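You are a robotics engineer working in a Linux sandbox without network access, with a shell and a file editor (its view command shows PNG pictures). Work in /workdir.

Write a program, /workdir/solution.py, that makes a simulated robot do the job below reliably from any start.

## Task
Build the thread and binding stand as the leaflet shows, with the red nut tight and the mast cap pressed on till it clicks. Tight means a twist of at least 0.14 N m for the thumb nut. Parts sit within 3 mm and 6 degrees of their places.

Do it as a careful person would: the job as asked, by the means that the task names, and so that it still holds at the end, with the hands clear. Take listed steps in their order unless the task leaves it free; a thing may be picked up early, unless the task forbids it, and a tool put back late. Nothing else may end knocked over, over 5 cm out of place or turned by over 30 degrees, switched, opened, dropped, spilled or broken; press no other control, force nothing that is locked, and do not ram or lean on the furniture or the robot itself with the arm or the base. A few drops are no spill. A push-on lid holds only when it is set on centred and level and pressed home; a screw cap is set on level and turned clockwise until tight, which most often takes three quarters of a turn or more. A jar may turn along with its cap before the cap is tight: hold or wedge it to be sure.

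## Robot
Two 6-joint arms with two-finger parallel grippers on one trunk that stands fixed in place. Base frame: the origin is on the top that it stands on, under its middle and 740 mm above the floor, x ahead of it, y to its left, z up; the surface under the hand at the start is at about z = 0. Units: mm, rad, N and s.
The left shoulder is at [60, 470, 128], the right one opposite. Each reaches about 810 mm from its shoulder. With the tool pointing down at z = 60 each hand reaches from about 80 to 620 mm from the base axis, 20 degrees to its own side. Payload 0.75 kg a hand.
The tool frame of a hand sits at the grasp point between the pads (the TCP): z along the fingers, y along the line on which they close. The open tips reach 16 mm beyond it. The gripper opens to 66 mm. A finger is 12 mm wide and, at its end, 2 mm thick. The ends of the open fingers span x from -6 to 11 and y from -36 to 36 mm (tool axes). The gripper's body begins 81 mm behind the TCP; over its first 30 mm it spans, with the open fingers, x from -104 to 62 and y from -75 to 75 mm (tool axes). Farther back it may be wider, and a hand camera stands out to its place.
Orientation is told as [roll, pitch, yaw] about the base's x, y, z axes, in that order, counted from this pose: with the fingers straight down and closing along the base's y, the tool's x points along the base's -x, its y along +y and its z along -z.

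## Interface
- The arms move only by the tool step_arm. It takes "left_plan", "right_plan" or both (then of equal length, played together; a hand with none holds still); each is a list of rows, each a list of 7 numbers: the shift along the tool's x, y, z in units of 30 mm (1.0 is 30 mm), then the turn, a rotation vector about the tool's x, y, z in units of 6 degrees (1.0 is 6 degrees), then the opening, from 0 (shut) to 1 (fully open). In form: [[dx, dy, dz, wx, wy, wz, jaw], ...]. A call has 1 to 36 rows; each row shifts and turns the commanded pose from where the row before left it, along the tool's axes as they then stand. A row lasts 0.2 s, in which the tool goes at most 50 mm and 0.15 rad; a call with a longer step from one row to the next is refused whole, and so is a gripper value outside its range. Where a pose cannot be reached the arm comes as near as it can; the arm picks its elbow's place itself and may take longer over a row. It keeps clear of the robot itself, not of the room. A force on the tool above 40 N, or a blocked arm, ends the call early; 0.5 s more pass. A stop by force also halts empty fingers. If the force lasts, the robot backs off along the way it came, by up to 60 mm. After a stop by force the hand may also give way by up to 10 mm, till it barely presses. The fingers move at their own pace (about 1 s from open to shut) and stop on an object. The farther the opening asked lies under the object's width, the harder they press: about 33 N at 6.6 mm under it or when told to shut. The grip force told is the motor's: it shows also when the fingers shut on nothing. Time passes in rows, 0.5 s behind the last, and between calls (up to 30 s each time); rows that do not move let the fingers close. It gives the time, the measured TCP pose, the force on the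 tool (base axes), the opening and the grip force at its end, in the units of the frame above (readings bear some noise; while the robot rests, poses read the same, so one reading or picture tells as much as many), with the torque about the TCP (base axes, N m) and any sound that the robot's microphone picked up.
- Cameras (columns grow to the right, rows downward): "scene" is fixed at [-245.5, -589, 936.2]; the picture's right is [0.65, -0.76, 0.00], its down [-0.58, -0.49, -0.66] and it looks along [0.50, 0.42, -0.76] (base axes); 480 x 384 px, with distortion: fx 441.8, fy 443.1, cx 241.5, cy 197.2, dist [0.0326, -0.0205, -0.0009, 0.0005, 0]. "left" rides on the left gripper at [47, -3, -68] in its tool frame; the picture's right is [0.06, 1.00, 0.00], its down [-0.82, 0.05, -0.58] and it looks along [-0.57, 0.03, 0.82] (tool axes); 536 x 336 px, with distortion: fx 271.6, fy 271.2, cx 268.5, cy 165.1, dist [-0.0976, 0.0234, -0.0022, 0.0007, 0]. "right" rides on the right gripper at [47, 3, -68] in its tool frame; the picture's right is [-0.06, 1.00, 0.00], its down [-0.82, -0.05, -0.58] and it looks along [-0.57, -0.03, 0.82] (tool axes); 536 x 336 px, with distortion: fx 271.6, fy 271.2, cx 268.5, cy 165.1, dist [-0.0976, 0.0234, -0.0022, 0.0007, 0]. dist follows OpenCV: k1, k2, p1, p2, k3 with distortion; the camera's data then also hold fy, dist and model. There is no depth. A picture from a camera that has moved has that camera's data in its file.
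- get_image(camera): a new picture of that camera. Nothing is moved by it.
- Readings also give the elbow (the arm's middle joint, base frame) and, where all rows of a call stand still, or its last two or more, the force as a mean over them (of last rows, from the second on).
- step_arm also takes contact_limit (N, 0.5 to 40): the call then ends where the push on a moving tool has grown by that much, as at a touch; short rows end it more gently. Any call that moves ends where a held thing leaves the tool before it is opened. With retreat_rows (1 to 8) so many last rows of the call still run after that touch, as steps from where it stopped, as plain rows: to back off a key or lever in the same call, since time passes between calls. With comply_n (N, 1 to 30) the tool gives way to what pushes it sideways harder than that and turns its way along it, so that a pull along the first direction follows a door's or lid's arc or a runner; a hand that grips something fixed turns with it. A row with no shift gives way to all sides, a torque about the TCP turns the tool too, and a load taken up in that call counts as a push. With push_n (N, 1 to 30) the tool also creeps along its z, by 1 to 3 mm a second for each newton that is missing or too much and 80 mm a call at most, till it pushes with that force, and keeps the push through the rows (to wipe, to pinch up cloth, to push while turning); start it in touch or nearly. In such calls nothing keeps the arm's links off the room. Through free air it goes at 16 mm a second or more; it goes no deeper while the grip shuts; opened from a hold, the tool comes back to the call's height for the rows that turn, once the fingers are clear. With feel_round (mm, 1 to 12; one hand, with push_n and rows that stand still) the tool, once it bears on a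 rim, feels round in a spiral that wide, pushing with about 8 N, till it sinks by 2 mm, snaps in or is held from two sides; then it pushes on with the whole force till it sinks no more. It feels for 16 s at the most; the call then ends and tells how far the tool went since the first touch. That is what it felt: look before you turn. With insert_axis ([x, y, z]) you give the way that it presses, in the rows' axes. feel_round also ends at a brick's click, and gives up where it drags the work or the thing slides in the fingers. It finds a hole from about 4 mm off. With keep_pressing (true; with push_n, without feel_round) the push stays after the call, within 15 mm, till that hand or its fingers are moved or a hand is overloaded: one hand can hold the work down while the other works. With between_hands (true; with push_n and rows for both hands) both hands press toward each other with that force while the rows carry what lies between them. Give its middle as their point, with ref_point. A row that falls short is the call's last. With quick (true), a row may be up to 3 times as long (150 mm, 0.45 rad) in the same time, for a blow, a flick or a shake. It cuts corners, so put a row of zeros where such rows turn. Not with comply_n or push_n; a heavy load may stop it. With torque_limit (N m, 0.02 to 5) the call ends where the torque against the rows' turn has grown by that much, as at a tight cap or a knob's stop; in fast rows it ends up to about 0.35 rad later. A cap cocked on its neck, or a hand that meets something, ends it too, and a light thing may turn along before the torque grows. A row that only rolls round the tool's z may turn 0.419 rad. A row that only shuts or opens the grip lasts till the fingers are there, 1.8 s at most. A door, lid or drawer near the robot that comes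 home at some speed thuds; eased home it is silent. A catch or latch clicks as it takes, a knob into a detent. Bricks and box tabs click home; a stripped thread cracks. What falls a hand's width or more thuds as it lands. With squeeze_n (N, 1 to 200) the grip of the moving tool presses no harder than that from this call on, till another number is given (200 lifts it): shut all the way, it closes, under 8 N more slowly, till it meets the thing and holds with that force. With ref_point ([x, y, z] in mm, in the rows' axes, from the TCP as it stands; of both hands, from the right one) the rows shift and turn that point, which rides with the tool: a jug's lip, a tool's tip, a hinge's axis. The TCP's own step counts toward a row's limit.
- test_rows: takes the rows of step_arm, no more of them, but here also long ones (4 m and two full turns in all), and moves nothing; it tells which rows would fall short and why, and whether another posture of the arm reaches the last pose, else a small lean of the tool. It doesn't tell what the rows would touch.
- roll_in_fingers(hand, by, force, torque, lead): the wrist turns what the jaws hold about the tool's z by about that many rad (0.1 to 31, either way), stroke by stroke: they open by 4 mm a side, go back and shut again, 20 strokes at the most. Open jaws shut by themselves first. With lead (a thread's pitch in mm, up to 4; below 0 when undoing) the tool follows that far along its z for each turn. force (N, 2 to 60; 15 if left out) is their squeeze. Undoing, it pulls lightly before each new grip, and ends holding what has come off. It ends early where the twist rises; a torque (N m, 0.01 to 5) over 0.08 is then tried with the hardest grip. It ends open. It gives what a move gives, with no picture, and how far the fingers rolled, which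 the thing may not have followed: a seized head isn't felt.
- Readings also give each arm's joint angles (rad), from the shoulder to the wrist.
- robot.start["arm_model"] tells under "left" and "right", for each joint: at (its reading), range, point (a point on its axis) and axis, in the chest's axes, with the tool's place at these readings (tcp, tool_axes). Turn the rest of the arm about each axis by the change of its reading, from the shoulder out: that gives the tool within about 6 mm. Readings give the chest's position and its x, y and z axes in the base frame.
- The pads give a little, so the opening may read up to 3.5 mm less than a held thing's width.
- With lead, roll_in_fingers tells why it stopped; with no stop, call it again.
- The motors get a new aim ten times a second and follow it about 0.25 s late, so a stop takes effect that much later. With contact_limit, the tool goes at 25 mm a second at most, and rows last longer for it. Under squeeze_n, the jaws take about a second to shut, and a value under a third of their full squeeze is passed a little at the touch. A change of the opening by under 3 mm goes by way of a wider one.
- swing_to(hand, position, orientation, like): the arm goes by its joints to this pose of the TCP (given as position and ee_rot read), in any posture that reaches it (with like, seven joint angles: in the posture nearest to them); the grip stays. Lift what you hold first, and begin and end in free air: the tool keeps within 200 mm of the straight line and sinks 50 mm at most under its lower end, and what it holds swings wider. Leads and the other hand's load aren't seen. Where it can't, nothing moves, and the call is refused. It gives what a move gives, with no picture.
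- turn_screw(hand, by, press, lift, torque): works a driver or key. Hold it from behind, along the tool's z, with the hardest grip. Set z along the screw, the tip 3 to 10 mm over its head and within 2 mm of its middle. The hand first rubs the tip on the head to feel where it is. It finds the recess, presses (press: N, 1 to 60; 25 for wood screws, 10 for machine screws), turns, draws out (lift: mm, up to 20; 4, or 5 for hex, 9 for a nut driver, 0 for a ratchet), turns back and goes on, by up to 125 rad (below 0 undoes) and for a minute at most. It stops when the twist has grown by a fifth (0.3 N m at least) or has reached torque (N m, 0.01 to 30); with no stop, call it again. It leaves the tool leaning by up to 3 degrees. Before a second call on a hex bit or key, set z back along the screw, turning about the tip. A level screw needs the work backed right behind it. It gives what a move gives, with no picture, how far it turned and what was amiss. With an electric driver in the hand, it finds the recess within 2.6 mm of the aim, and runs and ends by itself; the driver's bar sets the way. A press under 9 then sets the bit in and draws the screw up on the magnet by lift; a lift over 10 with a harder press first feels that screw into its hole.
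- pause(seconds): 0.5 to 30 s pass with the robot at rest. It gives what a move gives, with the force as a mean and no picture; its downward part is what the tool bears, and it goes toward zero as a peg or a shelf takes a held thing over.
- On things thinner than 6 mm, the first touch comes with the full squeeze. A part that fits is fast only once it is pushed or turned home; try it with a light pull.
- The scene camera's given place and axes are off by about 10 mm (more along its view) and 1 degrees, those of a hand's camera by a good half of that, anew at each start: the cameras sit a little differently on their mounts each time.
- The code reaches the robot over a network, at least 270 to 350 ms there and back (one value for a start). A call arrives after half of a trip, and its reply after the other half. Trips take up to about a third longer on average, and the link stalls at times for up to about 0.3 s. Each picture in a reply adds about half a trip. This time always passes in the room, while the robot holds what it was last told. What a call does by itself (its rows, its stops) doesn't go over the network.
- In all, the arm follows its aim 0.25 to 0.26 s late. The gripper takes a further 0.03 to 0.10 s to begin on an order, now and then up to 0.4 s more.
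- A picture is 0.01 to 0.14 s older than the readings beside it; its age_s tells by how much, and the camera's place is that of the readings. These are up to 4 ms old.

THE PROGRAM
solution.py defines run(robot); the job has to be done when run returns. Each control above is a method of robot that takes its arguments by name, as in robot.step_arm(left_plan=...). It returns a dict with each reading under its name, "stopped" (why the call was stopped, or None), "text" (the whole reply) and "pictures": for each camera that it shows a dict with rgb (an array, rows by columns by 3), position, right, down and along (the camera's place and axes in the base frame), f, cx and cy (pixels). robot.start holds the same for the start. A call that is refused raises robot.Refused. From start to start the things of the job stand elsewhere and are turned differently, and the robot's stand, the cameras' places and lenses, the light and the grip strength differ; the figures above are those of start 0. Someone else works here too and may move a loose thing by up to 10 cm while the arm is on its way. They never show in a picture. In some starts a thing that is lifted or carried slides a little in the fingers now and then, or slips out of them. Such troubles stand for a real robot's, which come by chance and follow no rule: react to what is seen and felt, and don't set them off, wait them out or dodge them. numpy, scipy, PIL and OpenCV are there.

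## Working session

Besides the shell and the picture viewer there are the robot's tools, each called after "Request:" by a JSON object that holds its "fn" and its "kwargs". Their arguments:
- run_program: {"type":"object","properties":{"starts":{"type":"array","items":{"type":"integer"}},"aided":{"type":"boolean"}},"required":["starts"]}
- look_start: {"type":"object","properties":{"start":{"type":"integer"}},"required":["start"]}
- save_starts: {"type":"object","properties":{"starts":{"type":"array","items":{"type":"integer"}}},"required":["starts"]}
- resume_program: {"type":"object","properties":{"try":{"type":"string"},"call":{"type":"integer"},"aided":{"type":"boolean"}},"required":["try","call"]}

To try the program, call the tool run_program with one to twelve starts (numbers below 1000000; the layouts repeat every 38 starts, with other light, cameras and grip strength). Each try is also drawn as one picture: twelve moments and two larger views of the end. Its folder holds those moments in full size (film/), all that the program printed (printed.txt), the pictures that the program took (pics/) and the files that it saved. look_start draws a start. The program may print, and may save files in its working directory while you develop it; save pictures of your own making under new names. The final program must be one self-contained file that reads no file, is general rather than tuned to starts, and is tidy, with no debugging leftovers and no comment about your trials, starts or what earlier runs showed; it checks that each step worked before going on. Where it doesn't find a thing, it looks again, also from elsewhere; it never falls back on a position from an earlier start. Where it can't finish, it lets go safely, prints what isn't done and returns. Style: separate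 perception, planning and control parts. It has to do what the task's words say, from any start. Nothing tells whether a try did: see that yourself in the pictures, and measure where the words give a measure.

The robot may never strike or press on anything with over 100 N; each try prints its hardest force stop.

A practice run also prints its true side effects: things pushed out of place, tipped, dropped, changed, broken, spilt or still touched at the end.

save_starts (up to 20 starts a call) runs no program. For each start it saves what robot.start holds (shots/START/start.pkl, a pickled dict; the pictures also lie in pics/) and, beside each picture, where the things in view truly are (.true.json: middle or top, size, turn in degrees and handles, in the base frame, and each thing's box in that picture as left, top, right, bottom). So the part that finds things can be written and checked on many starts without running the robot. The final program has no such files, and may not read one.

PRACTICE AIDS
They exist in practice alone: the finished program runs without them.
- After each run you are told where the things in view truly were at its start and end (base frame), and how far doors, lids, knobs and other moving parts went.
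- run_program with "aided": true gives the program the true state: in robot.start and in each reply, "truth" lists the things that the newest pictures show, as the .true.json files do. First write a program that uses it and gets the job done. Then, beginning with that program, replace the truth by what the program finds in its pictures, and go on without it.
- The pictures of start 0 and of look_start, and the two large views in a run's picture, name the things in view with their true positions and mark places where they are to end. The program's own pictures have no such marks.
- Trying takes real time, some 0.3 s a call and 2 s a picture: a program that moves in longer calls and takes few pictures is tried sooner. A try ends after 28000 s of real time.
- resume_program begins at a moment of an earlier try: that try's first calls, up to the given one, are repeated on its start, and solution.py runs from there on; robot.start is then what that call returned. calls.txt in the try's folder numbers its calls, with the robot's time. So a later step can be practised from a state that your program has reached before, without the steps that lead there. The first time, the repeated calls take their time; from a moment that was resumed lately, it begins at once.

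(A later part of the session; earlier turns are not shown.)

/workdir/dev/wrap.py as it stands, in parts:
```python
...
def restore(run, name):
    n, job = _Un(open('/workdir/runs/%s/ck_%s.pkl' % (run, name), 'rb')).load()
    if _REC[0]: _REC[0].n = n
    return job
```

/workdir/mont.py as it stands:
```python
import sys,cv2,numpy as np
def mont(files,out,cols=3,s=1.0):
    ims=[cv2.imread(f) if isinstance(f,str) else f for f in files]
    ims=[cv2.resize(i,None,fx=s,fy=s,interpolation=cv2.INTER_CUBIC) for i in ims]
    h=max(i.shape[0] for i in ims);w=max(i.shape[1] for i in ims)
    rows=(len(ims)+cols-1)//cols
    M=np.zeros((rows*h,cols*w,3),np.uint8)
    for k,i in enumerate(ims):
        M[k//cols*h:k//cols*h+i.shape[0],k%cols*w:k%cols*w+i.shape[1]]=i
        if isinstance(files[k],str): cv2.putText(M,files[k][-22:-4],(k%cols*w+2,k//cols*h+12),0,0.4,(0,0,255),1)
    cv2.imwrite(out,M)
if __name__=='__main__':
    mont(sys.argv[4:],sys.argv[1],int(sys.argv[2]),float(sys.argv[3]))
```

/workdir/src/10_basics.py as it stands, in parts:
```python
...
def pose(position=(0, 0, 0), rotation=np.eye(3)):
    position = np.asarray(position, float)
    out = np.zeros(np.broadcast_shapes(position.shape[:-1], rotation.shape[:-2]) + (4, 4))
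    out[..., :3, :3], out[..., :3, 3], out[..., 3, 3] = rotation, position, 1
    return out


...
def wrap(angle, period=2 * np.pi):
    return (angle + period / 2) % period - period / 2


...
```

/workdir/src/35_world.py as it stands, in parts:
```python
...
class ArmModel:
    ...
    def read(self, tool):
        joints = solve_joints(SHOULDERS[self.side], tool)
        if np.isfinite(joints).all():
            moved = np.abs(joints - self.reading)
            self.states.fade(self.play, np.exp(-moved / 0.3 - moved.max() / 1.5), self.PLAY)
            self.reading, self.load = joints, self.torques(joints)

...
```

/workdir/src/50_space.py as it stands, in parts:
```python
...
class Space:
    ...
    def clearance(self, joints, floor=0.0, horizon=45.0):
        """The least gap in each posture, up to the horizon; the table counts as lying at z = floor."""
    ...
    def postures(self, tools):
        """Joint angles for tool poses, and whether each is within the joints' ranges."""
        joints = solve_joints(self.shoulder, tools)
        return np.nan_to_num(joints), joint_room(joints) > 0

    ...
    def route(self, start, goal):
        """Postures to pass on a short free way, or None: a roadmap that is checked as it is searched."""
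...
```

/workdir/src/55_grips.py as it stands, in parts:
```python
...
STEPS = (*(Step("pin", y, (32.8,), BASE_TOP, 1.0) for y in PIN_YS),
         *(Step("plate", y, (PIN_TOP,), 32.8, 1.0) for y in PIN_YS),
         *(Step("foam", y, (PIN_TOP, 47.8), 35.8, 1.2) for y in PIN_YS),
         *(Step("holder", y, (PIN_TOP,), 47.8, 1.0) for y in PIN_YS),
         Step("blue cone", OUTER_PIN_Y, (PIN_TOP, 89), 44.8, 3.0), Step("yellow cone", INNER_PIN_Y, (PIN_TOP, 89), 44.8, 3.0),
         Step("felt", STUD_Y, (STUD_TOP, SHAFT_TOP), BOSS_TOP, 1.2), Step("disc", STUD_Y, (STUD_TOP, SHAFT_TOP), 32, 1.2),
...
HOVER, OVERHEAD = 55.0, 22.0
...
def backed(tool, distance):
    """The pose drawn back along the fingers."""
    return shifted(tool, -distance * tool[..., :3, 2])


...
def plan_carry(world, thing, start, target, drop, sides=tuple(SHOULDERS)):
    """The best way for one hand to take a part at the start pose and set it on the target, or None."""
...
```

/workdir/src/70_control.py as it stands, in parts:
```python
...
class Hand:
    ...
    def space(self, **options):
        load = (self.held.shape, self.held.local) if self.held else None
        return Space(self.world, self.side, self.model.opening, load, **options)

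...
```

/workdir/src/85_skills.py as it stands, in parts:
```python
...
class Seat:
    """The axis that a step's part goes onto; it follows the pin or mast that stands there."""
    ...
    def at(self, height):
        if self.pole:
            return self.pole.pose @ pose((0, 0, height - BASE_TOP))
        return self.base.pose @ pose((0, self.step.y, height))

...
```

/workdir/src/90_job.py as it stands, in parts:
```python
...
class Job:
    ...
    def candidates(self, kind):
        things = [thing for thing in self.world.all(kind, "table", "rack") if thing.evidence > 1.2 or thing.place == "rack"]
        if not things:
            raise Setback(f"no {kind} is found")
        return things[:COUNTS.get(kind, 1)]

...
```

```bash
cd /workdir && cat src/55_grips.py src/58_views.py src/70_control.py src/80_survey.py
```

```text
# ======================================================================================
# Planning 2: the leaflet's steps, and how and with which hand to take each part
# ======================================================================================

# A part goes on the upright axis at y along the base. Heights are those of its underside: it can
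# catch at the gates and ends at its seat. The slack is how far off the axis it still slips in.
Step = namedtuple("Step", "kind y gates seat slack")
PIN_YS, PIN_TOP = (OUTER_PIN_Y, INNER_PIN_Y), BASE_TOP + PIN_LENGTH
MAST_TOP = BASE_TOP + MAST_LENGTH
STEPS = (*(Step("pin", y, (32.8,), BASE_TOP, 1.0) for y in PIN_YS),
         *(Step("plate", y, (PIN_TOP,), 32.8, 1.0) for y in PIN_YS),
         *(Step("foam", y, (PIN_TOP, 47.8), 35.8, 1.2) for y in PIN_YS),
         *(Step("holder", y, (PIN_TOP,), 47.8, 1.0) for y in PIN_YS),
         Step("blue cone", OUTER_PIN_Y, (PIN_TOP, 89), 44.8, 3.0), Step("yellow cone", INNER_PIN_Y, (PIN_TOP, 89), 44.8, 3.0),
         Step("felt", STUD_Y, (STUD_TOP, SHAFT_TOP), BOSS_TOP, 1.2), Step("disc", STUD_Y, (STUD_TOP, SHAFT_TOP), 32, 1.2),
         Step("roll", STUD_Y, (STUD_TOP, 47), 36, 1.6), Step("disc", STUD_Y, (STUD_TOP, SHAFT_TOP), 58, 1.2),
         Step("collar", STUD_Y, (STUD_TOP, SHAFT_TOP), 73, 1.2), Step("nut", STUD_Y, (STUD_TOP,), 85, 1.0),
         Step("mast", MAST_Y, (MAST_SOCKET_TOP,), BASE_TOP, 1.0),
         Step("guide", MAST_Y, (MAST_TOP,), BASE_TOP + MAST_SHOULDER, 1.0), Step("cap", MAST_Y, (MAST_TOP,), 253, 1.0))

# width between the fingers, heights of the fingertips on the part, usable leans (degrees)
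Grip = namedtuple("Grip", "width heights leans")
LEANS = (0, 10, 20, 30, 40, -15, -30)
GRIPS = {
    "pin": Grip(8, (40, 50, 60), (0, 15, 30, 40, 50, -15, -25)),
    "plate": Grip(21.8, (5.5,), LEANS), "foam": Grip(57.8, (2,), LEANS), "holder": Grip(28, (16,), LEANS),
    "blue cone": Grip(52, (85,), (*LEANS, 50)), "yellow cone": Grip(52, (85,), (*LEANS, 50)),
    "felt": Grip(40, (2,), LEANS), "disc": Grip(35.8, (6.5,), LEANS), "roll": Grip(28.5, (12.5,), (0, 10, 20, -15)),
    "collar": Grip(24, (4,), LEANS), "nut": Grip(31.6, (5,), (0,)),
    "mast": Grip(12, (170, 190, 210), (0, 10, 20, 30, 40, 50, -15)),
    "guide": Grip(19.6, (3,), (*LEANS, 50)), "cap": Grip(17.6, (4,), (*LEANS, 50))}
SYMMETRY = {"mast": 4, "guide": 2}          # all other parts are round
HOVER, OVERHEAD = 55.0, 22.0
ROLL_WALL, ROLL_CANT = 33.75, math.radians(8)
Carry = namedtuple("Carry", "merit side thing grip")


def spins(kind):
    """The turns about its own axis that leave a part looking the same."""
    count = SYMMETRY.get(kind, 24)
    return pose(rotation=about(2, np.arange(count) * 2 * np.pi / count))


def jaw_opening(kind):
    return min(GRIPS[kind].width + 16, FULL_OPENING)


def grip_poses(kind):
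    """(cost, pose of the tool in the part's frame) for the ways to hold a part, apart from their spins.
    The roll is pinched by its wall, with the hand canted away from the stud that will pass through it."""
    for rank, height in enumerate(GRIPS[kind].heights):
        for lean in np.radians(GRIPS[kind].leans):
            for side in (-1, 1) if kind == "roll" else (0,):
                rotation = about(0, -side * ROLL_CANT) @ tool_rotation(np.pi / 2 * (kind == "guide"), lean)
                tips = np.array([0, side * ROLL_WALL, height + 5 * abs(math.sin(lean))])
                grip = pose(tips - rotation @ (PAD * (kind != "nut", 1, 1)), rotation)
                if (SHAPES[kind].distance(to_world(grip, HAND_BALLS[:, :3])) > HAND_BALLS[:, 3] + 5).all():
                    yield 1.5 * abs(lean) + (lean < 0) + 0.3 * rank, grip


def backed(tool, distance):
    """The pose drawn back along the fingers."""
    return shifted(tool, -distance * tool[..., :3, 2])


def station_merit(space, tools, rise):
    """How well each tool pose can be reached along the fingers and from above; -inf if it cannot."""
    stages = np.stack([tools, backed(tools, HOVER / 2), backed(tools, HOVER),
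                       shifted(tools, rise / 2 * UP), shifted(tools, rise * UP)])
    joints = solve_joints(space.shoulder, stages)
    room, merit = joint_room(joints).min(axis=0), np.full(len(tools), -np.inf)
    valid = room > 0.04
    if valid.any():
        gaps = space.clearance(joints[:, valid].reshape(-1, 6), floor=-30).reshape(len(stages), -1).min(axis=0)
        twist = np.abs(joints[0, valid, 5]) + 2 * np.abs(joints[0, valid, 3])
        merit[valid] = np.where(gaps > 2, -8 / np.maximum(gaps, 1) - 0.15 / room[valid] - 0.15 * twist, -np.inf)
    return merit


def lift_of(thing):
    """How far a part must rise to come free."""
    return 50.0 if thing.place == "rack" else 25.0


def working_room(world, side, thing, slim=False):
    """The room round a hand that works on a thing, with the fingers opened for taking or (slim) for leaving."""
    opening = min(GRIPS[thing.kind].width + 8, FULL_OPENING) if slim else jaw_opening(thing.kind)
    return Space(world, side, opening, ignored=[thing], company=False)


def best_setting(space, kind, grip, target, drop):
    """(merit, tool pose) for setting a part that is held by this grip on the target from `drop` above it."""
    tools = target @ spins(kind) @ grip
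    merit = station_merit(space, tools, drop)
    return merit.max(), tools[merit.argmax()]


def plan_carry(world, thing, start, target, drop, sides=tuple(SHOULDERS)):
    """The best way for one hand to take a part at the start pose and set it on the target, or None."""
    options = []
    for side in sides:
        taking_room, leaving_room = working_room(world, side, thing), working_room(world, side, thing, slim=True)
        for cost, grip in grip_poses(thing.kind):
            setting = best_setting(leaving_room, thing.kind, grip, target, drop)[0]
            if np.isfinite(setting):
                grips = spins(thing.kind) @ grip
                taking = station_merit(taking_room, start @ grips, lift_of(thing))
                options.append(Carry(taking.max() + setting - cost, side, thing, grips[taking.argmax()]))
    return max((option for option in options if np.isfinite(option.merit)), key=lambda option: option.merit, default=None)


def free_spots(world, thing):
    """Poses on the table with room for a part and the fingers round it, the roomy ones near the middle first."""
    spots = np.stack(np.meshgrid(np.arange(110, 560, 20.0), np.arange(-400, 401, 20.0), [5.0]), axis=-1).reshape(-1, 3)
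    solids = [(other.shape, other.pose) for other in world.solid_things() if other is not thing] + world.fixtures
    room = np.min([shape.distance(to_local(frame, spots)) for shape, frame in solids], axis=0) - thing.shape.high[:2].max()
    merit = np.minimum(room, 45) - 0.1 * np.abs(spots[:, 1]) - 0.03 * spots[:, 0]
    chosen = []
    for spot in spots[room > 12][np.argsort(-merit[room > 12])] * (1, 1, 0):
        if all(norm(spot - other) > 55 for other in chosen):
            chosen.append(spot)
    return [pose(spot, about(2, yaw)) for spot in chosen[:14] for yaw in (np.arange(4) * np.pi / 4 if thing.kind == "guide" else [0])]


def plan_relay(world, thing, target, drop):
    """(carry, pose on the table) that brings a part to where it can be taken for the target, or None."""
    options = []
    for spot in free_spots(world, thing):
        onward = plan_carry(world, thing, spot, target, drop)
        first = onward and plan_carry(world, thing, thing.pose, spot, OVERHEAD)
        if first:
            options.append((first.merit + onward.merit, first, spot))
        if len(options) == 4:
            break
    return max(options, key=lambda option: option[0])[1:] if options else None


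class HoleBelief:
    """Where a fit truly lies, relative to where the pictures put it; every miss rules some of it out."""

    PITCH, SCATTER = 0.25, 0.6

    def __init__(self, slack):
        self.slack = slack
        self.grid = np.stack(np.meshgrid(*[np.arange(-20, 21) * self.PITCH] * 2), axis=-1)
        self.chance = np.exp(-0.5 * (norm(self.grid) / 0.6) ** 2) + 0.03 * np.exp(-0.5 * (norm(self.grid) / 1.6) ** 2)

    def missed_at(self, offset):
        self.chance *= 1 - 0.85 / (1 + np.exp((norm(self.grid - offset) - 0.9 * self.slack) / 0.15))

    def best(self):
        caught = cv2.GaussianBlur(self.chance, (0, 0), math.hypot(self.SCATTER, self.slack / 2) / self.PITCH)
        return self.grid.reshape(-1, 2)[caught.argmax()]


# ======================================================================================
# Planning 3: where to look from
# ======================================================================================

CAMERA_LEAN, OFF_AXIS = math.radians(35), math.radians(12)
SIDE_VIEW = {"dips": (12, 22, 35, 50), "distances": (150, 185, 230, 290, 370)}
TOP_VIEW = {"dips": (50, 65, 80), "distances": (220, 280, 340, 420)}


def vantages(world, side, points, subjects, dips, distances, avoid=(), keep_off=()):
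    """Tool poses, best first, from which a hand's camera sees the points past everything but the subjects.
    Sight lines along the directions in `avoid` add little and rank low; `keep_off` are poses
    that the other hand must stay free to take."""
    heading, dip, distance = (grid.ravel() for grid in np.meshgrid(np.radians(np.arange(0, 360, 15)), np.radians(dips), distances))
    sights = np.c_[np.cos(dip) * np.cos(heading), np.cos(dip) * np.sin(heading), -np.sin(dip)]
    eyes = points.mean(axis=0) - sights * distance[:, None]
    rotations = tool_rotation(heading, np.pi / 2 - dip + OFF_AXIS - CAMERA_LEAN)
    tools = pose(eyes - rotations @ world.arms[side].mount[:3, 3], rotations)
    space = Space(world, side, FULL_OPENING)
    other = world.arms[OTHER[side]]
    standing = space.other
    space.other = other.balls([other.joints, *(solve_joints(other.shoulder, tool) for tool in keep_off)])
    joints = solve_joints(space.shoulder, tools)
    valid = np.flatnonzero(joint_room(joints) > 0.08)
    valid = valid[space.clearance(joints[valid]) > ROUTE_MARGIN + 4] if len(valid) else valid
    merit = -distance / 120 - dip - 0.15 * (np.abs(joints[:, 5]) + 2 * np.abs(joints[:, 3]))
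    for direction in avoid:
        merit -= 2 * (sights @ direction / np.cos(dip)) ** 2
    blockers = [(thing.shape, thing.pose) for thing in world.solid_things() if thing not in subjects]
    blockers += [*world.fixtures, (standing, np.eye(4))]
    valid, ranked = valid[np.argsort(-merit[valid])], []
    for i in valid[:60]:
        hidden = np.any([shape.hides(to_local(frame, points), to_local(frame, eyes[i]), margin=-0.5)
                         for shape, frame in blockers], axis=0)
        ranked.append((merit[i] - 5 * hidden.mean(), tools[i]))
        if not hidden.any():
            break
    return [tool for _, tool in sorted(ranked, key=lambda option: -option[0])]


# ======================================================================================
# Control 1: moving a hand along true poses, against the joints' sag and friction
# ======================================================================================

class Setback(Exception):
    """A step did not work as planned."""


class NoWay(Setback):
    """A pose cannot be reached; nothing has moved."""


SAG = np.array([0, 3.0, 2.6, 20, 10, 0]) * 1e-3              # rad per N m of weight
DRAG = np.array([2.7, 1.0, 7.0, 3.0, 3.5, 3.5]) * 1e-3      # rad that a moving joint trails
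DRAG_PER_LOAD = np.array([0, 2.0, 0, 0, 0, 0]) * 1e-3
ROW_SHIFT, ROW_TURN = 30.0, math.radians(6)


class Hand:
    """One arm. `command` is the pose that the robot was last told, `held` the thing in the fingers."""

    def __init__(self, robot, world, side):
        self.robot, self.world, self.side, self.model = robot, world, side, world.arms[side]
        self.command = tool_reading(robot.start, side)
        self.jaw, self.held, self.reply = 1.0, None, robot.start
        self.sense, self.bias, self.posture = np.zeros(6), np.zeros(6), self.model.joints

    @property
    def pose(self):
        return self.model.pose

    @property
    def goal(self):
        """The true pose that the last move aimed at."""
        return forward(self.model.shoulder, self.posture)

    def note(self, reply):
        self.reply = reply
        for side, model in self.world.arms.items():
            if side + "_position" in reply:
                model.read(tool_reading(reply, side))
                model.opening = reply[side + "_opening"]
        return reply

    def aim_for(self, joints):
        """The command that brings the joints, moving as `sense` says, to a true posture."""
        load = self.model.torques(joints)
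        trail = SAG * load - self.sense * (DRAG + DRAG_PER_LOAD * np.abs(load)) + self.bias
        return forward(SHOULDERS[self.side], joints - self.model.errors(load) - trail)

    def rows_along(self, postures, onward=False):
        rows, last, self.posture = [], self.posture if onward else self.model.joints, postures[-1]
        for joints in postures:
            self.sense, last = np.clip(self.sense + (joints - last) / 0.002, -1, 1), joints
            aim = self.aim_for(joints)
            shift, angle = gap_between(self.command, aim)
            for stage in blend(self.command, aim, 1 + int(max(shift / 48, angle / 0.145))):
                step = inverse(self.command) @ stage
                rows.append([*(step[:3, 3] / ROW_SHIFT).tolist(), *(turn_vector(step[:3, :3]) / ROW_TURN).tolist(), self.jaw])
                self.command = stage
        return rows

    def still(self, count):
        return [[0.0] * 6 + [self.jaw]] * count

    def play(self, rows, **options):
        """Plays rows; False if the robot ended them early."""
        for first in range(0, len(rows), 36):
            reply = self.note(self.robot.step_arm(**{self.side + "_plan": rows[first:first + 36]}, **options))
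            if reply["stopped"]:
                return False
        return True

    def resync(self, joints=None):
        """Gives the robot an absolute command again after it has changed the command by itself."""
        self.sense[:] = 0
        self.command = self.aim_for(self.model.joints if joints is None else joints)
        angles = Rotation.from_matrix(self.command[:3, :3] @ TOOL_DOWN).as_euler("xyz")
        self.note(self.robot.swing_to(hand=self.side, position=self.command[:3, 3].tolist(), orientation=angles.tolist()))

    def between(self, waypoints, stride=34.0):
        """Postures a row apart along joint moves through the waypoints."""
        postures = [self.model.joints]
        for end in waypoints:
            tools = forward(self.model.shoulder, np.linspace(postures[-1], end, 9))
            shift, angle = 8 * np.max([gap_between(*pair) for pair in zip(tools, tools[1:])], axis=0)
            count = 2 + int(max(shift / stride, angle / 0.12))
            share = np.linspace(0, 1, count + 1)[1:, None]
            postures += list(postures[-1] + (share - np.sin(2 * np.pi * share) / 4 / count) * (end - postures[-1]))
            postures.append(end)
        return postures[1:-1]

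    def follow(self, postures, free=True, onward=False):
        """Moves through true postures. A move through free air teaches how far the joints trail."""
        start = self.model.joints
        if not self.play(self.rows_along(postures, onward)):
            self.resync()
            raise Setback(f"the {self.side} hand was stopped: {self.reply['stopped']}")
        if free:
            miss = np.clip(self.model.joints - postures[-1], -0.02, 0.02)
            self.bias += np.where(np.abs(postures[-1] - start) > 0.004, 0.5, 0.2) * miss

    def space(self, **options):
        load = (self.held.shape, self.held.local) if self.held else None
        return Space(self.world, self.side, self.model.opening, load, **options)

    def travel(self, tool):
        """Goes round all obstacles to a pose."""
        space = self.space()
        goal, valid = space.postures(tool)
        waypoints = space.route(self.model.joints, goal) if valid else None
        if waypoints is None:
            raise NoWay(f"the {self.side} hand finds no free way")
        self.follow(self.between(waypoints))

    def slide(self, tool, stride=12.0, free=True, onward=False):
        """Goes straight to a pose, from where the hand is or (onward) from the last move's goal."""
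        start = self.goal if onward else self.pose
        shift, angle = gap_between(start, tool)
        joints = solve_joints(self.model.shoulder, blend(start, tool, 2 + int(max(shift / stride, angle / 0.08))))
        if not np.isfinite(joints).all():
            raise NoWay(f"the {self.side} hand cannot reach there")
        self.follow(joints, free, onward)

    def set_jaws(self, opening, **options):
        self.jaw = float(np.clip(opening / FULL_OPENING, 0, 1))
        self.play(self.still(1), **options)

    def picture(self):
        data = self.robot.get_image(camera=self.side)["pictures"][self.side]
        return Picture(self.side, data, self.model.opening, self.world.arms[OTHER[self.side]].balls())

    def look(self):
        """Takes a picture and updates the world; returns the picture and the things measured in it."""
        picture = self.picture()
        return picture, self.world.absorb(picture)


def move_together(hands, waypoints):
    """Plays joint moves of both hands at once."""
    plans = [hand.rows_along(hand.between([goal])) for hand, goal in zip(hands, waypoints)]
    length = max(len(rows) for rows in plans)
    plans = [rows + hand.still(length - len(rows)) for hand, rows in zip(hands, plans)]
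    for first in range(0, length, 36):
        reply = hands[0].note(hands[0].robot.step_arm(
            **{hand.side + "_plan": rows[first:first + 36] for hand, rows in zip(hands, plans)}))
        if reply["stopped"]:
            for hand in hands:
                hand.resync()
            break


# ======================================================================================
# Control 2: looking round
# ======================================================================================

# heading toward the robot's middle (degrees), distance from the shoulder, height, lean, further yaw (degrees)
SURVEY_VIEWS = ((55, 300, 320, -0.2, 0), (55, 290, 300, 0, 45), (55, 290, 300, -0.1, -45), (60, 310, 270, -0.35, 0),
                (100, 210, 310, -0.36, 0), (65, 200, 310, -0.38, 0), (25, 200, 310, -0.38, 0), (-20, 210, 310, -0.36, 0),
                (0, 360, 320, -0.15, 0), (30, 380, 320, -0.05, 0), (55, 330, 320, 0.1, 0))
REST_VIEW = (10, 230, 300, -0.2, 0)


def view_pose(side, heading, distance, height, lean, yaw):
    inward = -np.sign(SHOULDERS[side][1])
    heading, yaw = inward * math.radians(heading), inward * math.radians(yaw)
    spot = SHOULDERS[side][:2] + distance * np.array([math.cos(heading), math.sin(heading)])
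    return pose((*spot, height), tool_rotation(heading + yaw, lean))


def leave_start(hand):
    """Backs the hand toward its shoulder and up, clear of whatever stands near it."""
    outward = (hand.pose[:3, 3] - hand.model.shoulder) * (1, 1, 0)
    distance = norm(outward)
    tool = shifted(hand.pose, -outward / distance * max(15, distance - 450))
    tool[2, 3] = max(tool[2, 3], 285)
    hand.slide(tool, 30)
    hand.slide(pose(hand.model.shoulder * (1, 1, 0) + outward / distance * 280 + 320 * UP,
                    tool_rotation(math.atan2(outward[1], outward[0]), -0.1)), 30)
    hand.resync()


def survey(world, hands):
    """Looks at the table from high up with both hands, and finds the things and the arms' errors."""
    pictures = []
    for hand in hands:
        leave_start(hand)
    for number, view in enumerate(SURVEY_VIEWS):
        for hand in hands:
            hand.jaw = {6: 0.6, 7: 0.25}.get(number, 1.0)
        move_together(hands, [solve_joints(SHOULDERS[hand.side], view_pose(hand.side, *view)) for hand in hands])
        pictures += [hand.picture() for hand in hands]
    for picture in sorted(pictures, key=lambda picture: picture.opening)[:4] + pictures[2:6]:
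        world.aim(picture)
        world.calibrate_fingers(picture)
    for find, least in ((world.find_leaflet, 1.2), (world.find_rack, 2.2), (None, 0)):
        for picture in pictures:
            world.absorb(picture)
        for picture in pictures:
            world.aim(picture)
        if find:
            find(pictures)
        world.things = [thing for thing in world.things if thing.evidence > least or thing.kind not in COLOURS]
```

```bash
cd /workdir && cat src/85_skills.py src/90_job.py; cat dev/m.py; cat runs/017_start0/trace.txt | head -150
```

```text
# ======================================================================================
# Control 3: taking, threading on and letting go
# ======================================================================================

class Seat:
    """The axis that a step's part goes onto; it follows the pin or mast that stands there."""

    def __init__(self, world, step):
        self.step, self.base = step, world.one("base")
        self.pole = next((thing for thing in world.things if thing.place == "stand"
                          and thing.kind in ("pin", "mast") and abs(thing.local[1, 3] - step.y) < 10), None)

    def at(self, height):
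        if self.pole:
            return self.pole.pose @ pose((0, 0, height - BASE_TOP))
        return self.base.pose @ pose((0, self.step.y, height))

    def offset(self, thing):
        """Where a part's underside is: off the axis (x, y) and its height."""
        return to_local(self.at(0), thing.position)

    @property
    def drop(self):
        return self.step.gates[0] - self.step.seat + OVERHEAD


def holding_pose(hand, frame):
    """The tool pose that gives the held part this pose, with the least spin."""
    thing = hand.held
    spin = yaw_of(inverse(frame) @ thing.pose)
    if thing.kind in SYMMETRY:
        spin -= wrap(spin, 2 * np.pi / SYMMETRY[thing.kind])
    return frame @ pose(rotation=about(2, spin)) @ inverse(thing.local)


def check_hold(hand):
    """Raises a setback if the fingers have shut on nothing."""
    thing = hand.held
    if hand.model.opening < 0.6 * GRIPS[thing.kind].width - 1.5:
        hand.world.things.remove(thing)
        hand.world.last_seen[thing.kind], hand.held = thing.position, None
        raise Setback(f"the {thing.kind} is not in the fingers")


def take(hand, thing, grip):
    """Grips a part where the camera confirms it, and lifts it free."""
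    world, lift = hand.world, lift_of(thing)
    hand.jaw = jaw_opening(thing.kind) / FULL_OPENING
    hand.travel(backed(thing.pose @ grip, HOVER))
    seen = hand.look()[1]
    if thing in world.things:
        hand.slide(backed(thing.pose @ grip, 20))
        seen += hand.look()[1]
    if thing not in world.things or (thing not in seen and thing.parent not in seen):
        world.forget(thing)
        hand.slide(backed(hand.pose, 30))
        raise Setback(f"the {thing.kind} is not where it was")
    for attempt in range(4):
        if attempt:
            hand.slide(backed(thing.pose @ grip, 16), 8)
        hand.slide(thing.pose @ grip, 5)
        if norm(hand.pose[:3, 3] - (thing.pose @ grip)[:3, 3]) < 1.4 + 0.3 * attempt:
            break
    hand.set_jaws(0)
    world.grasp(thing, hand.model, grip)
    hand.held = thing
    check_hold(hand)
    hand.slide(shifted(hand.pose, lift * UP), 8, free=False)
    check_hold(hand)
    hand.look()


def bring_over(hand, target, drop):
    """Carries the held part to `drop` above a target pose."""
    thing = hand.held
    merit, tool = best_setting(working_room(hand.world, hand.side, thing, slim=True), thing.kind, inverse(thing.local), target, drop)
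    if not np.isfinite(merit):
        raise Setback(f"the {thing.kind} cannot be set down as it is held")
    hand.travel(shifted(tool, drop * UP))
    check_hold(hand)
    hand.look()
    return tool


def sink(hand, depths, bearing=2.3):
    """Goes on down to each depth in turn; False as soon as the hand lags by `bearing`, borne by something."""
    start, top = hand.goal, hand.pose[2, 3]
    for depth in depths:
        hand.slide(shifted(start, -depth * UP), 2.5, free=False, onward=True)
        if hand.pose[2, 3] - (top - depth) > bearing:
            return False
    return True


def let_go(hand):
    """Opens the fingers and draws the hand back."""
    thing, hand.held = hand.held, None
    hand.set_jaws(GRIPS[thing.kind].width + (6 if thing.kind == "roll" else 10))
    hand.slide(backed(hand.pose, HOVER), 10, free=False)


def set_on_table(hand, spot):
    thing = hand.held
    bring_over(hand, spot, OVERHEAD)
    hand.slide(holding_pose(hand, shifted(spot, 4 * UP)), 5)
    sink(hand, (4, 6, 8, 11))
    thing.hang(None, pose(thing.position * (1, 1, 0), about(2, yaw_of(thing.pose))), resting(thing.kind, 2))
    thing.place = "table"
    let_go(hand)
    hand.look()


class Fitting:
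    """One hand threads its part onto a seat while the other hand's camera watches from the side."""

    def __init__(self, hand, watcher, seat):
        self.hand, self.watcher, self.seat, self.step = hand, watcher, seat, seat.step
        self.world, self.thing = hand.world, hand.held
        self.sights, self.stations = [], []

    def watch_from_new_side(self, height):
        """Moves the watcher to where it sees the gap at this height from a direction not used lately."""
        points = to_world(self.seat.at(height), [(0, 0, z) for z in (-20, -10, 0, 10, 20)])
        subjects = [thing for thing in self.world.things if norm((thing.position - points[0])[:2]) < 8]
        for tool in vantages(self.world, self.watcher.side, points, subjects + [self.seat.base], avoid=self.sights[-2:],
                             keep_off=self.stations, **SIDE_VIEW)[:3]:
            with suppress(NoWay):
                self.watcher.jaw = 1.0
                self.watcher.travel(tool)
                sight = (points[2] - self.watcher.model.camera.position) * (1, 1, 0)
                self.sights.append(sight / norm(sight))
                break
        return self.observe()

    def observe(self):
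        self.world.disturb(self.seat.base, self.seat.pole)
        return self.watcher.look()[1]

    def pose_at(self, height, offset=(0, 0)):
        return holding_pose(self.hand, self.seat.at(height) @ pose((*offset, 0)))

    def hover_at(self, height, offset, run_up):
        """Comes down to a height with a run-up, again if the joints stuck and left the part off its aim."""
        for attempt in range(3):
            if attempt or self.seat.offset(self.thing)[2] < height + run_up - 3:
                self.hand.slide(self.pose_at(height + run_up, offset), 7, free=False)
            self.hand.slide(self.pose_at(height, offset), 4)
            miss = self.seat.offset(self.thing) - (*offset, height)
            if norm(miss[:2]) < self.step.slack + 0.2 * attempt and abs(miss[2]) < 1.5:
                break

    def pass_gate(self, gate, run_up):
        """Pecks lightly at a gate till the part slips through."""
        hand, belief = self.hand, HoleBelief(self.step.slack)
        for attempt in range(24):
            self.hover_at(gate + 2, belief.best(), run_up)
            above = self.seat.offset(self.thing)[2] - gate
            if sink(hand, above + np.array([1.5, 3.5, 6])):
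                return
            check_hold(hand)
            self.observe()
            note('miss', self.step.kind, gate, self.seat.offset(self.thing) - (0, 0, gate), hand.reply[hand.side + '_ft_force'])
            belief.missed_at(self.seat.offset(self.thing)[:2])
            if attempt % 5 == 4:
                hand.slide(self.pose_at(gate + 2 + run_up), 7, free=False)
                self.watch_from_new_side(gate)
        raise Setback(f"the {self.step.kind} does not slip on")

    def line_up(self):
        hand, step = self.hand, self.step
        tool = bring_over(hand, self.seat.at(step.seat), self.seat.drop)
        self.stations = [tool, backed(tool, HOVER)]
        hand.slide(self.pose_at(step.gates[0] + 14), 6)
        for _ in range(2):
            self.watch_from_new_side(step.gates[0])
            note('lined', self.seat.offset(self.thing) - (0, 0, step.gates[0]), (inverse(self.seat.at(0)) @ self.thing.pose)[:2, 2] * 57)

    def slide_home(self, end):
        """Threads the part through its gates and lowers it till it bears, or to the end."""
        hand = self.hand
        for number, gate in enumerate(self.step.gates):
            self.pass_gate(gate, 12 if number == 0 else 7)
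            note('passed', self.step.kind, gate, self.seat.offset(self.thing) - (0, 0, gate))
        height = self.seat.offset(self.thing)[2]
        hand.slide(shifted(hand.goal, -max(height - end - 4, 0) * UP), 6, free=False, onward=True)
        sink(hand, self.seat.offset(self.thing)[2] - end + np.array([0, 2, 4, 6]), 3.5)
        self.observe()
        note('down', self.seat.offset(self.thing), hand.reply[hand.side + '_ft_force'])

    def leave(self):
        """Lets go, and checks that the part sits on its seat."""
        thing, seat = self.thing, self.seat
        spin = yaw_of(inverse(seat.base.pose) @ thing.pose)
        spin = wrap(spin, 2 * np.pi / SYMMETRY[thing.kind]) if thing.kind in SYMMETRY else 0.0
        local = pose(to_local(seat.base.pose, seat.at(self.step.seat)[:3, 3]), about(2, spin))
        thing.hang(seat.base, local, [0.3, 0.3, 0.2 if thing.kind in ("pin", "mast") else 1.0, 0.012, 0.012, 0.03])
        thing.place = "stand"
        let_go(self.hand)
        seen = self.observe()
        note('placed', thing.kind, thing in seen, thing.local[:3, 3], thing.local[:2, 2] * 57)


# ======================================================================================
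# The job
# ======================================================================================

class Job:
    def __init__(self, robot):
        self.world = World(robot.start)
        self.hands = {side: Hand(robot, self.world, side) for side in SHOULDERS}
        self.done = 0

    def rest(self, hand):
        tool = view_pose(hand.side, *REST_VIEW)
        if gap_between(hand.pose, tool)[0] > 30:
            hand.travel(tool)

    def candidates(self, kind):
        things = [thing for thing in self.world.all(kind, "table", "rack") if thing.evidence > 1.2 or thing.place == "rack"]
        if not things:
            raise Setback(f"no {kind} is found")
        return things[:COUNTS.get(kind, 1)]

    def fetch(self, seat):
        """Takes a part for the seat, by way of the table if one hand cannot do it; returns the hand."""
        world, target = self.world, seat.at(seat.step.seat)
        things = self.candidates(seat.step.kind)
        carries = [plan_carry(world, thing, thing.pose, target, seat.drop) for thing in things]
        carry, spot = max(filter(None, carries), key=lambda option: option.merit, default=None), None
        if not carry:
            relay = next(filter(None, (plan_relay(world, thing, target, seat.drop) for thing in things)), None)
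            if not relay:
                raise Setback(f"the {seat.step.kind} is out of reach")
            carry, spot = relay
        note('carry', carry.side, carry.merit, carry.thing.position, carry.grip[2, 3], tilt_of(carry.grip @ pose(rotation=TOOL_DOWN)) * 57, spot is not None and spot[:2, 3])
        hand = self.hands[carry.side]
        self.rest(self.hands[OTHER[carry.side]])
        take(hand, carry.thing, carry.grip)
        if spot is None:
            return hand
        set_on_table(hand, spot)
        return self.fetch(seat)

    def mount(self, step):
        seat = Seat(self.world, step)
        hand = self.fetch(seat)
        fitting = Fitting(hand, self.hands[OTHER[hand.side]], seat)
        fitting.line_up()
        fitting.slide_home(step.seat + 6 * (step.kind == "roll"))
        fitting.leave()
        self.rest(fitting.watcher)
import sys,glob,cv2; sys.path.insert(0,'/workdir')
from mont import mont
run=sys.argv[1]; fs=sorted(glob.glob(f'/workdir/runs/{run}/o_*'))
if len(sys.argv)>2: fs=[f'/workdir/runs/{run}/o_{int(n):03d}.'+fs[0][-3:] if n.isdigit() else f'/workdir/runs/{run}/'+n for n in sys.argv[2:]]
ims=[cv2.imread(f) for f in fs]; n=len(ims); cols=1 if n==1 else 2 if n<=4 else 3
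w={1:1072,2:700,3:500}[cols]; ims=[cv2.resize(i,(w,w*336//536),interpolation=cv2.INTER_AREA) for i in ims]
for i,f in zip(ims,fs): cv2.putText(i,f.split('/')[-1][:-4],(3,14),0,.5,(0,255,255),1)
import numpy as np
while len(ims)%cols: ims.append(ims[0]*0)
cv2.imwrite('/workdir/v/a.png',np.vstack([np.hstack(ims[i:i+cols]) for i in range(0,len(ims),cols)]))
1    move left 4 err [-0.91  2.8  12.2 ] F [0.0, -2.2, -3.3] 65.8
2    move left 13 err [1.   1.62 2.2 ] F [4.8, -5.4, 2.8] 65.8
4    move right 4 err [-1.59 -0.46  4.8 ] F [1.7, 0.5, -4.1] 66.2
5    move right 3 err [-0.08 -0.67  4.2 ] F [0.4, 0.1, -3.3] 66.2
39 CHECKPOINT 0 cpu 45.26
39 ===== 0 pin
39 carry left -1.528 [407.26  40.93   6.  ] 55.5 0.0 False
40    move right 10 err [ 0.91  0.86 -3.01] F [6.4, 1.3, 3.0] 65.9
41    move left 14 err [ 1.94  1.69 -5.87] F [-9.4, 11.4, -3.1] 24.2
42    look left 5 failed [] []
43    move left 4 err [-0.41  0.71 -1.56] F [12.3, -15.5, 0.9] 24.2
44    look left 6 failed [] []
45    move left 5 err [-0.9  -0.56 -1.72] F [0.2, -1.5, 3.3] 24.2
46    move left 4 err [-1.62 -1.14 -2.72] F [0.6, -1.1, -3.9] 24.2
47    move left 4 err [-1.91 -0.55 -3.13] F [-1.9, 1.5, 2.9] 24.2
48    move left 4 err [ 0.08 -0.54  1.67] F [1.9, -1.5, -4.9] 24.2
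49    move left 5 err [-1.62  0.66 -3.61] F [-0.8, -0.4, 1.9] 24.2
50    move left 4 err [-0.73 -0.42 -1.02] F [-2.4, 2.4, -4.1] 24.2
51    move left 5 err [-0.91 -0.34  0.  ] F [0.3, -0.7, 3.8] 24.2
53    move left 8 err [ 0.16 -0.19 -0.68] F [-5.5, 7.2, -4.5] 6.9
54    look left 3 failed [] [] pin [ 3.85  0.16 53.14] [-0.13 -0.17]
55    move left 6 err [ 0.81 -1.13 -1.19] F [6.4, -10.0, -0.3] 6.9
56    look left 5 failed [] [] pin [ 4.05  0.12 53.09] [-0.27 -0.14]
57    move left 3 err [-0.22 -0.54  2.  ] F [5.0, -8.2, 0.1] 6.9
58    move right 25 err [-1.16 -0.96 -4.32] F [0.4, -12.3, 0.6] 65.9
59    look right 9 failed [] [] pin [ 3.95  0.09 52.99] [ 0.04 -0.08]
59 lined [-0.14  0.18 15.9 ] [-0.2   0.43]
61    move right 42 err [-1.55  1.86  0.3 ] F [0.4, 0.4, 3.7] 65.9
62    look right 10 failed [] [] pin [ 8.05 -0.27 53.2 ] [-1.18  0.28]
62 lined [-2.16  3.81 16.86] [ 0.51 -0.32]
63    move left 5 err [ 0.27  0.77 -1.68] F [0.3, -0.7, 2.3] 6.9
64    move left 3 err [2.03 0.42 2.09] F [1.9, -2.5, -4.9] 6.9
65    move left 5 err [-0.54  1.23 -0.18] F [0.2, -0.5, 1.7] 6.9
66    move left 3 err [-0.66  0.93  1.7 ] F [-3.3, 6.2, 5.0] 6.9
67    move left 2 err [-0.66  0.83  3.6 ] F [-2.4, 4.2, 7.4] 6.9
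68    look right 9 failed [] [] pin [ 7.49 -0.3  53.17] [-0.95  0.33]
68 miss pin 32.8 [-0.36  0.38  0.44] [-2.4, 4.2, 7.4]
69    move left 3 err [-0.84  0.3   1.11] F [0.8, -0.7, -5.2] 6.9
70    move left 5 err [-1.04 -0.48 -0.  ] F [-0.7, -0.5, 2.8] 6.9
71    move left 3 err [ 0.63 -0.09  2.93] F [0.7, -0.9, -5.5] 6.9
72    move left 5 err [-0.14 -0.28  1.43] F [0.0, -1.3, 2.6] 6.9
73    move left 3 err [ 0.28 -0.97  3.41] F [0.1, -1.4, 10.4] 6.9
74    move left 2 err [ 0.59 -1.47  5.41] F [-0.2, -0.3, 12.4] 6.9
75    look right 9 failed [] [] pin [ 7.41 -0.44 53.31] [-1.5   0.47]
75 miss pin 32.8 [ 0.84 -2.23  0.3 ] [-0.2, -0.3, 12.4]
76    move left 3 err [ 0.82 -0.38  0.52] F [1.1, -1.3, -5.2] 6.9
77    move left 5 err [ 0.26  1.14 -1.18] F [-0.1, 0.8, 2.3] 6.9
78    move left 3 err [ 1.32 -0.57  1.45] F [0.6, -1.5, -5.0] 6.9
79    move left 5 err [ 0.56 -0.94 -0.06] F [0.4, -1.3, 3.2] 6.9
80    move left 3 err [ 0.16 -0.94  1.79] F [1.9, -2.8, 10.5] 6.9
81    move left 2 err [ 0.37 -1.34  3.69] F [0.8, -0.8, 10.2] 6.9
82    look right 9 failed [] [] pin [ 8.19 -0.98 52.87] [-3.85  1.12]
82 miss pin 32.8 [-0.2  -1.55  0.64] [0.8, -0.8, 10.2]
83    move left 3 err [1.1  0.8  1.87] F [5.8, -9.4, 0.0] 6.9
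84    move left 5 err [ 0.11  0.12 -0.25] F [0.9, -1.3, 1.1] 6.9
85    move left 3 err [-0.37  0.23 -0.59] F [0.5, -1.3, 2.4] 6.9
86    move left 2 err [-0.17  0.03  0.09] F [0.8, -0.3, 3.7] 6.9
87    move left 3 err [-0.26  0.04  0.4 ] F [-0.7, -0.8, 3.4] 6.9
87 passed pin 32.8 [-0.01  0.15 -5.35]
88    move left 3 err [-0.62  0.66 -0.15] F [1.4, -2.1, 3.3] 6.9
89    move left 3 err [-0.42  0.77  0.17] F [0.7, 0.5, 5.3] 6.9
90    move left 2 err [-0.21  0.27  2.08] F [0.6, -0.5, 9.4] 6.9
91    move left 2 err [-0.2  -0.13  3.88] F [0.5, -0.5, 12.9] 6.9
92    look right 9 failed [] [] pin [ 8.13 -1.12 52.69] [-3.98  1.32]
92 down [ 0.14 -0.44 15.29] [0.5, -0.5, 12.9]
94    move left 7 err [0.53 1.37 0.8 ] F [0.3, -1.0, -5.3] 17.8
95    look right 9 failed [] []
95 placed pin True [  0.15 144.72  15.03] [ 0.08 -0.09]
96    move right 27 err [-0.93 -0.15  1.09] F [-0.2, 0.3, -4.4] 65.9
96 CHECKPOINT 1 cpu 59.211
96 ===== 1 pin
96 carry right -3.052 [407.89  88.97   6.02] 67.659 39.794 False
97    move left 18 err [ 2.42 -0.52 -1.27] F [5.9, -1.8, 3.3] 17.8
98    move right 19 err [-1.27  1.19 -1.63] F [-3.9, -8.5, 0.3] 24.5
99    look right 6 failed [] []
100    move right 4 err [ 1.59  1.12 -0.46] F [-2.0, -2.0, 0.1] 24.5
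101    look right 5 failed [] []
102    move right 5 err [ 0.12 -0.8  -0.7 ] F [-7.0, -9.5, 0.4] 24.5
104    move right 8 err [-0.93 -0.65  1.62] F [0.7, 2.7, -4.8] 6.7
105    look right 4 failed [] [] pin [36.27  0.16 55.61] [-36.61  -0.43]
106    move right 13 err [ 0.07 -0.92  2.12] F [5.8, 7.9, -2.5] 6.7
107    look right 7 failed [] [] pin [36.28  0.16 55.35] [-36.5   -0.43]
108    move right 3 err [-0.63 -0.76 -2.44] F [0.5, 0.7, 3.7] 6.7
109    move left 25 err [2.52 1.11 3.2 ] F [1.0, 12.2, 0.8] 66.1
110    look left 10 failed [] [] pin [37.93 -0.11 54.87] [-36.46  -0.14]
110 lined [-0.41 -2.17  9.06] [0.07 0.04]
111    move left 13 err [2.35 0.2  2.17] F [0.8, -8.3, -2.2] 66.1
112    look left 10 failed [] [] pin [37.98 -0.08 54.84] [-36.52  -0.  ]
112 lined [-0.86 -2.35  8.2 ] [0.  0.1]
113    move right 2 err [0.67 0.77 1.08] F [-5.1, -4.0, -1.7] 6.7
114    move right 5 err [-0.6  -0.07 -0.38] F [1.1, 0.6, 2.0] 6.7
115    move right 3 err [0.11 0.2  0.35] F [1.8, -0.3, 4.0] 6.7
116    move right 2 err [ 0.23 -0.34 -0.77] F [0.3, -1.2, 3.3] 6.7
117    move right 3 err [ 0.13 -0.27  0.31] F [0.7, 0.3, 2.7] 6.7
117 passed pin 32.8 [ 0.02 -0.14 -5.31]
118    move right 3 err [ 0.44 -0.27 -0.79] F [1.1, 0.9, 2.7] 6.7
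119    move right 3 err [ 0.15 -0.49  0.49] F [1.1, 0.9, 3.1] 6.7
120    move right 2 err [ 0.35 -0.32  1.47] F [1.2, -1.0, 5.0] 6.7
121    move right 2 err [0.55 0.16 3.45] F [0.7, -2.6, 7.4] 6.7
122    look left 10 failed [] [] pin [38.01  0.13 54.81] [-36.58  -0.22]
122 down [-0.06  0.31 15.23] [0.7, -2.6, 7.4]
124    move right 7 err [0.99 1.32 1.97] F [0.5, 1.6, -3.9] 17.5
125    look left 10 failed [] []
125 placed pin True [ 0.01 20.7  15.08] [ 0.04 -0.03]
126    move left 27 err [ 1.33 -3.67 -1.54] F [1.9, -0.2, -3.5] 66.1
126 CHECKPOINT 2 cpu 69.282
126 ===== 2 plate
126 carry left -1.755 [387.01 232.12  -0.01] 21.0 0.0 False
127    move right 23 err [-1.   -1.45 -2.86] F [5.2, 1.2, 3.4] 17.5
128    move left 11 err [ 2.66 -0.65  2.03] F [0.5, -1.2, 2.6] 37.9
129    look left 2 failed [] []
130    move left 5 err [-0.71  0.27  1.07] F [1.0, -0.6, 3.6] 37.9
131    look left 2 failed [] []
132    move left 6 err [-0.55 -0.07 -0.75] F [-0.1, -0.3, 3.2] 37.9
134    move left 5 err [-0.19 -0.04  1.64] F [1.0, -0.6, -5.7] 20.8
135    look left 2 failed [] [] plate [ 3.17 -0.04 19.62] [ 0.74 -0.02]
136    move left 19 err [-0.17  0.4   2.21] F [0.7, 0.6, 3.9] 20.8
137    look left 7 failed [] [] plate [ 3.18 -0.05 19.53] [ 0.83 -0.05]
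138    move left 3 err [-1.46  0.91 -2.75] F [0.8, -1.3, 2.9] 20.8
139    move right 19 err [-0.46  0.91  0.73] F [0.3, 0.5, 3.6] 66.0
140    look right 10 failed [] [] plate [ 3.26 -0.07 19.72] [ 0.44 -0.12]
140 lined [-1.74  1.65  9.57] [ 0.37 -0.45]
141    move right 19 err [ 4.74 -1.45  0.76] F [-9.1, -4.0, -0.7] 66.0
142    look right 8 failed [] [] plate [ 3.25 -0.13 19.59] [ 0.31 -0.13]
142 lined [-2.    1.47  8.77] [ 0.57 -0.72]
143    move left 2 err [-0.58 -0.98  0.28] F [1.0, -1.9, -3.9] 20.8
144    move left 5 err [ 1.28  0.71 -0.84] F [-1.1, 3.8, -0.2] 20.8
145    move left 3 err [2.01 0.49 3.64] F [0.8, -1.6, -4.2] 20.8
146    move left 5 err [1.55 0.08 0.34] F [0.5, -0.4, 3.6] 20.8
147    move left 3 err [0.94 0.55 1.39] F [0.9, -0.8, -5.2] 20.8
148    move left 5 err [ 0.58 -0.15  0.99] F [-0.2, -0.3, 2.9] 20.8
149    move left 3 err [-0.41 -0.85 -1.06] F [0.4, -0.9, 2.7] 20.8
150    move left 2 err [-0.91 -0.46 -1.56] F [1.4, -0.6, 3.4] 20.8
151    move left 2 err [-0.8  -0.16 -1.56] F [-0.5, 1.8, 1.8] 20.8
151 passed plate 115.0 [-0.87 -0.11 -8.53]
152    move left 13 err [ 0.04 -0.81 -1.05] F [0.7, 0.3, 2.8] 20.8
153    move left 3 err [ 0.15 -0.81 -0.54] F [0.2, -0.4, 6.7] 20.8
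154    move left 2 err [ 0.15 -0.8   1.46] F [-2.3, 3.5, 10.1] 20.8
155    move left 2 err [ 0.25 -0.9   3.46] F [-0.8, 2.0, 15.6] 20.8
156    look right 7 failed ['pin'] [] plate [ 3.19 -0.15 19.71] [ 0.43 -0.19]
156 down [-0.09 -1.02 33.04] [-0.8, 2.0, 15.6]
158    move left 7 err [-0.62  0.9   1.07] F [0.1, -0.8, -4.3] 31.4
159    look right 8 failed [] []
159 placed plate True [ -0.04 144.92  33.35] [-0.71  1.12]
160    move right 23 err [ 0.33 -0.02  2.15] F [5.0, 1.2, 2.2] 66.0
160 CHECKPOINT 3 cpu 76.709
160 ===== 3 plate
160 carry left -2.293 [ 99.5 271.6   0. ] 22.327 9.948 False
```

```bash
cd /workdir && tail -22 runs/017_start1/trace.txt; ls runs/017_start1 | head -80; cat > t.py <<'E'
exec(open('/workdir/dev/lib.py').read()); exec(open('/workdir/dev/wrap.py').read())
note=print
job=restore('017_start0','3')
w=job.world
for t in w.things: print(t.kind,t.place,t.position,round(t.evidence,1))
seat=Seat(w,STEPS[3]); th=job.candidates('plate')[0]
c=plan_carry(w,th,th.pose,seat.at(seat.step.seat),seat.drop)
h=job.hands['left']; sp=h.space()
goal,valid=sp.postures(backed(th.pose@c.grip,HOVER)); print(goal,valid,h.model.joints,sp.clearance(np.array([goal,h.model.joints])))
print(h.pose[:3,3],job.hands['right'].pose[:3,3])
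js=np.linspace(h.model.joints,goal,20); print(sp.clearance(js))
t0=time.time();print(sp.route(h.model.joints,goal),time.time()-t0)
E
python t.py
```

```text
92    move left 4 err [-0.67  0.09  0.1 ] F [-0.1, -0.5, 8.8] 6.4
93    move left 3 err [ 0.94 -0.76 -0.51] F [1.1, -2.3, 3.7] 6.4
94    move left 2 err [ 0.73 -0.65 -0.72] F [1.6, -1.7, 3.3] 6.4
95    move left 2 err [ 0.92 -0.54 -0.44] F [1.5, -2.8, 3.3] 6.4
95 passed pin 32.8 [ 1.   -0.54 -6.54]
96    move left 3 err [ 0.67 -0.7  -0.91] F [1.8, -1.9, 3.5] 6.4
97    move left 3 err [ 0.96 -0.69  1.  ] F [1.1, -0.7, 9.9] 6.4
98    move left 2 err [ 1.25 -1.39  2.62] F [-0.7, 1.5, 11.0] 6.4
99    look right 7 failed ['base', 'pin'] [] pin [13.37  0.45 47.29] [-18.75  -0.08]
99 down [ 1.31 -1.19 16.33] [-0.7, 1.5, 11.0]
101    move left 7 err [-1.36 -0.3  -1.92] F [1.4, 1.0, -5.0] 17.6
102    look right 8 failed ['mast', 'pin'] []
102 placed pin True [  0.12 144.38  15.02] [ 0.3  -0.32]
103    move right 30 err [ 1.34 -0.63  0.21] F [6.7, 2.2, 3.9] 65.7
103 CHECKPOINT 1 cpu 60.457
103 ===== 1 pin
103 carry left -3.28 [467.97 154.64   5.99] 57.923 29.845 False
104    move left 18 err [ 1.09  0.75 -2.4 ] F [-2.9, 3.3, 1.9] 23.6
105    look left 0 failed ['mast', 'rack', 'pin'] []
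106    move left 4 err [-1.03  0.14 -0.99] F [-0.7, -0.8, 3.3] 23.6
107    look left 0 failed ['rack', 'pin'] []
108    move left 4 err [-1.66 -1.43  0.96] F [0.4, -2.5, -4.1] 23.6
calls.pkl
calls.txt
ck_0.pkl
ck_1.pkl
film
film.png
moves.pkl
o_042.jpg
o_044.jpg
o_054.jpg
o_056.jpg
o_059.jpg
o_061.jpg
o_068.jpg
o_072.jpg
o_078.jpg
o_084.jpg
o_088.jpg
o_091.jpg
o_099.jpg
o_102.jpg
o_105.jpg
o_107.jpg
pics
printed.txt
solution.py
trace.txt
base table [291.79 -48.38  -0.04] 35.9
foam table [259.89 232.88  -0.01] 28.0
guide table [ 419.89 -127.52   -0.  ] 32.0
nut table [ 486.27 -120.44    0.01] 26.9
holder table [458.19 -19.24   0.  ] 16.9
disc table [ 447.96 -415.55   -0.  ] 15.9
disc table [ 291.1  -340.49   -0.  ] 14.4
collar table [ 401.07 -287.7    -0.  ] 25.7
holder table [ 182.12 -156.11    0.01] 22.0
plate stand [292.21  96.54  33.31] 30.3
cap table [193.   -89.76   0.02] 34.1
blue cone table [196.18 403.06   0.  ] 10.2
felt table [ 397.06 -588.69    0.  ] 9.6
roll table [ 284.26 -489.98    0.  ] 9.2
plate table [ 99.5 271.6   0. ] 12.0
foam table [ 143.32 -346.85   -0.  ] 8.7
yellow cone table [415.21 426.63   0.  ] 9.6
leaflet table [ 530. -140.    0.] 0.0
rack table [408.34 136.95   0.02] 17.1
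mast rack [408.26 137.09   6.02] 10.8
pin stand [291.86 -27.65  14.98] 7.9
pin stand [292.47  96.62  14.97] 9.5
cap table [423.6  633.03  -0.  ] 0.7
[-1.4  -0.54  2.6   0.02  0.91 -0.1 ] True [-1.02  0.34  1.5  -0.    1.31  0.04] [45.   11.61]
[293.74  93.11 111.4 ] [ 286.84 -430.08  302.15]
[11.61  5.18  9.17 21.43 34.2  45.   45.   45.   45.   45.   45.   45.   45.   45.   45.   45.   45.   45.   45.   45.  ]
None 4.800281047821045
```

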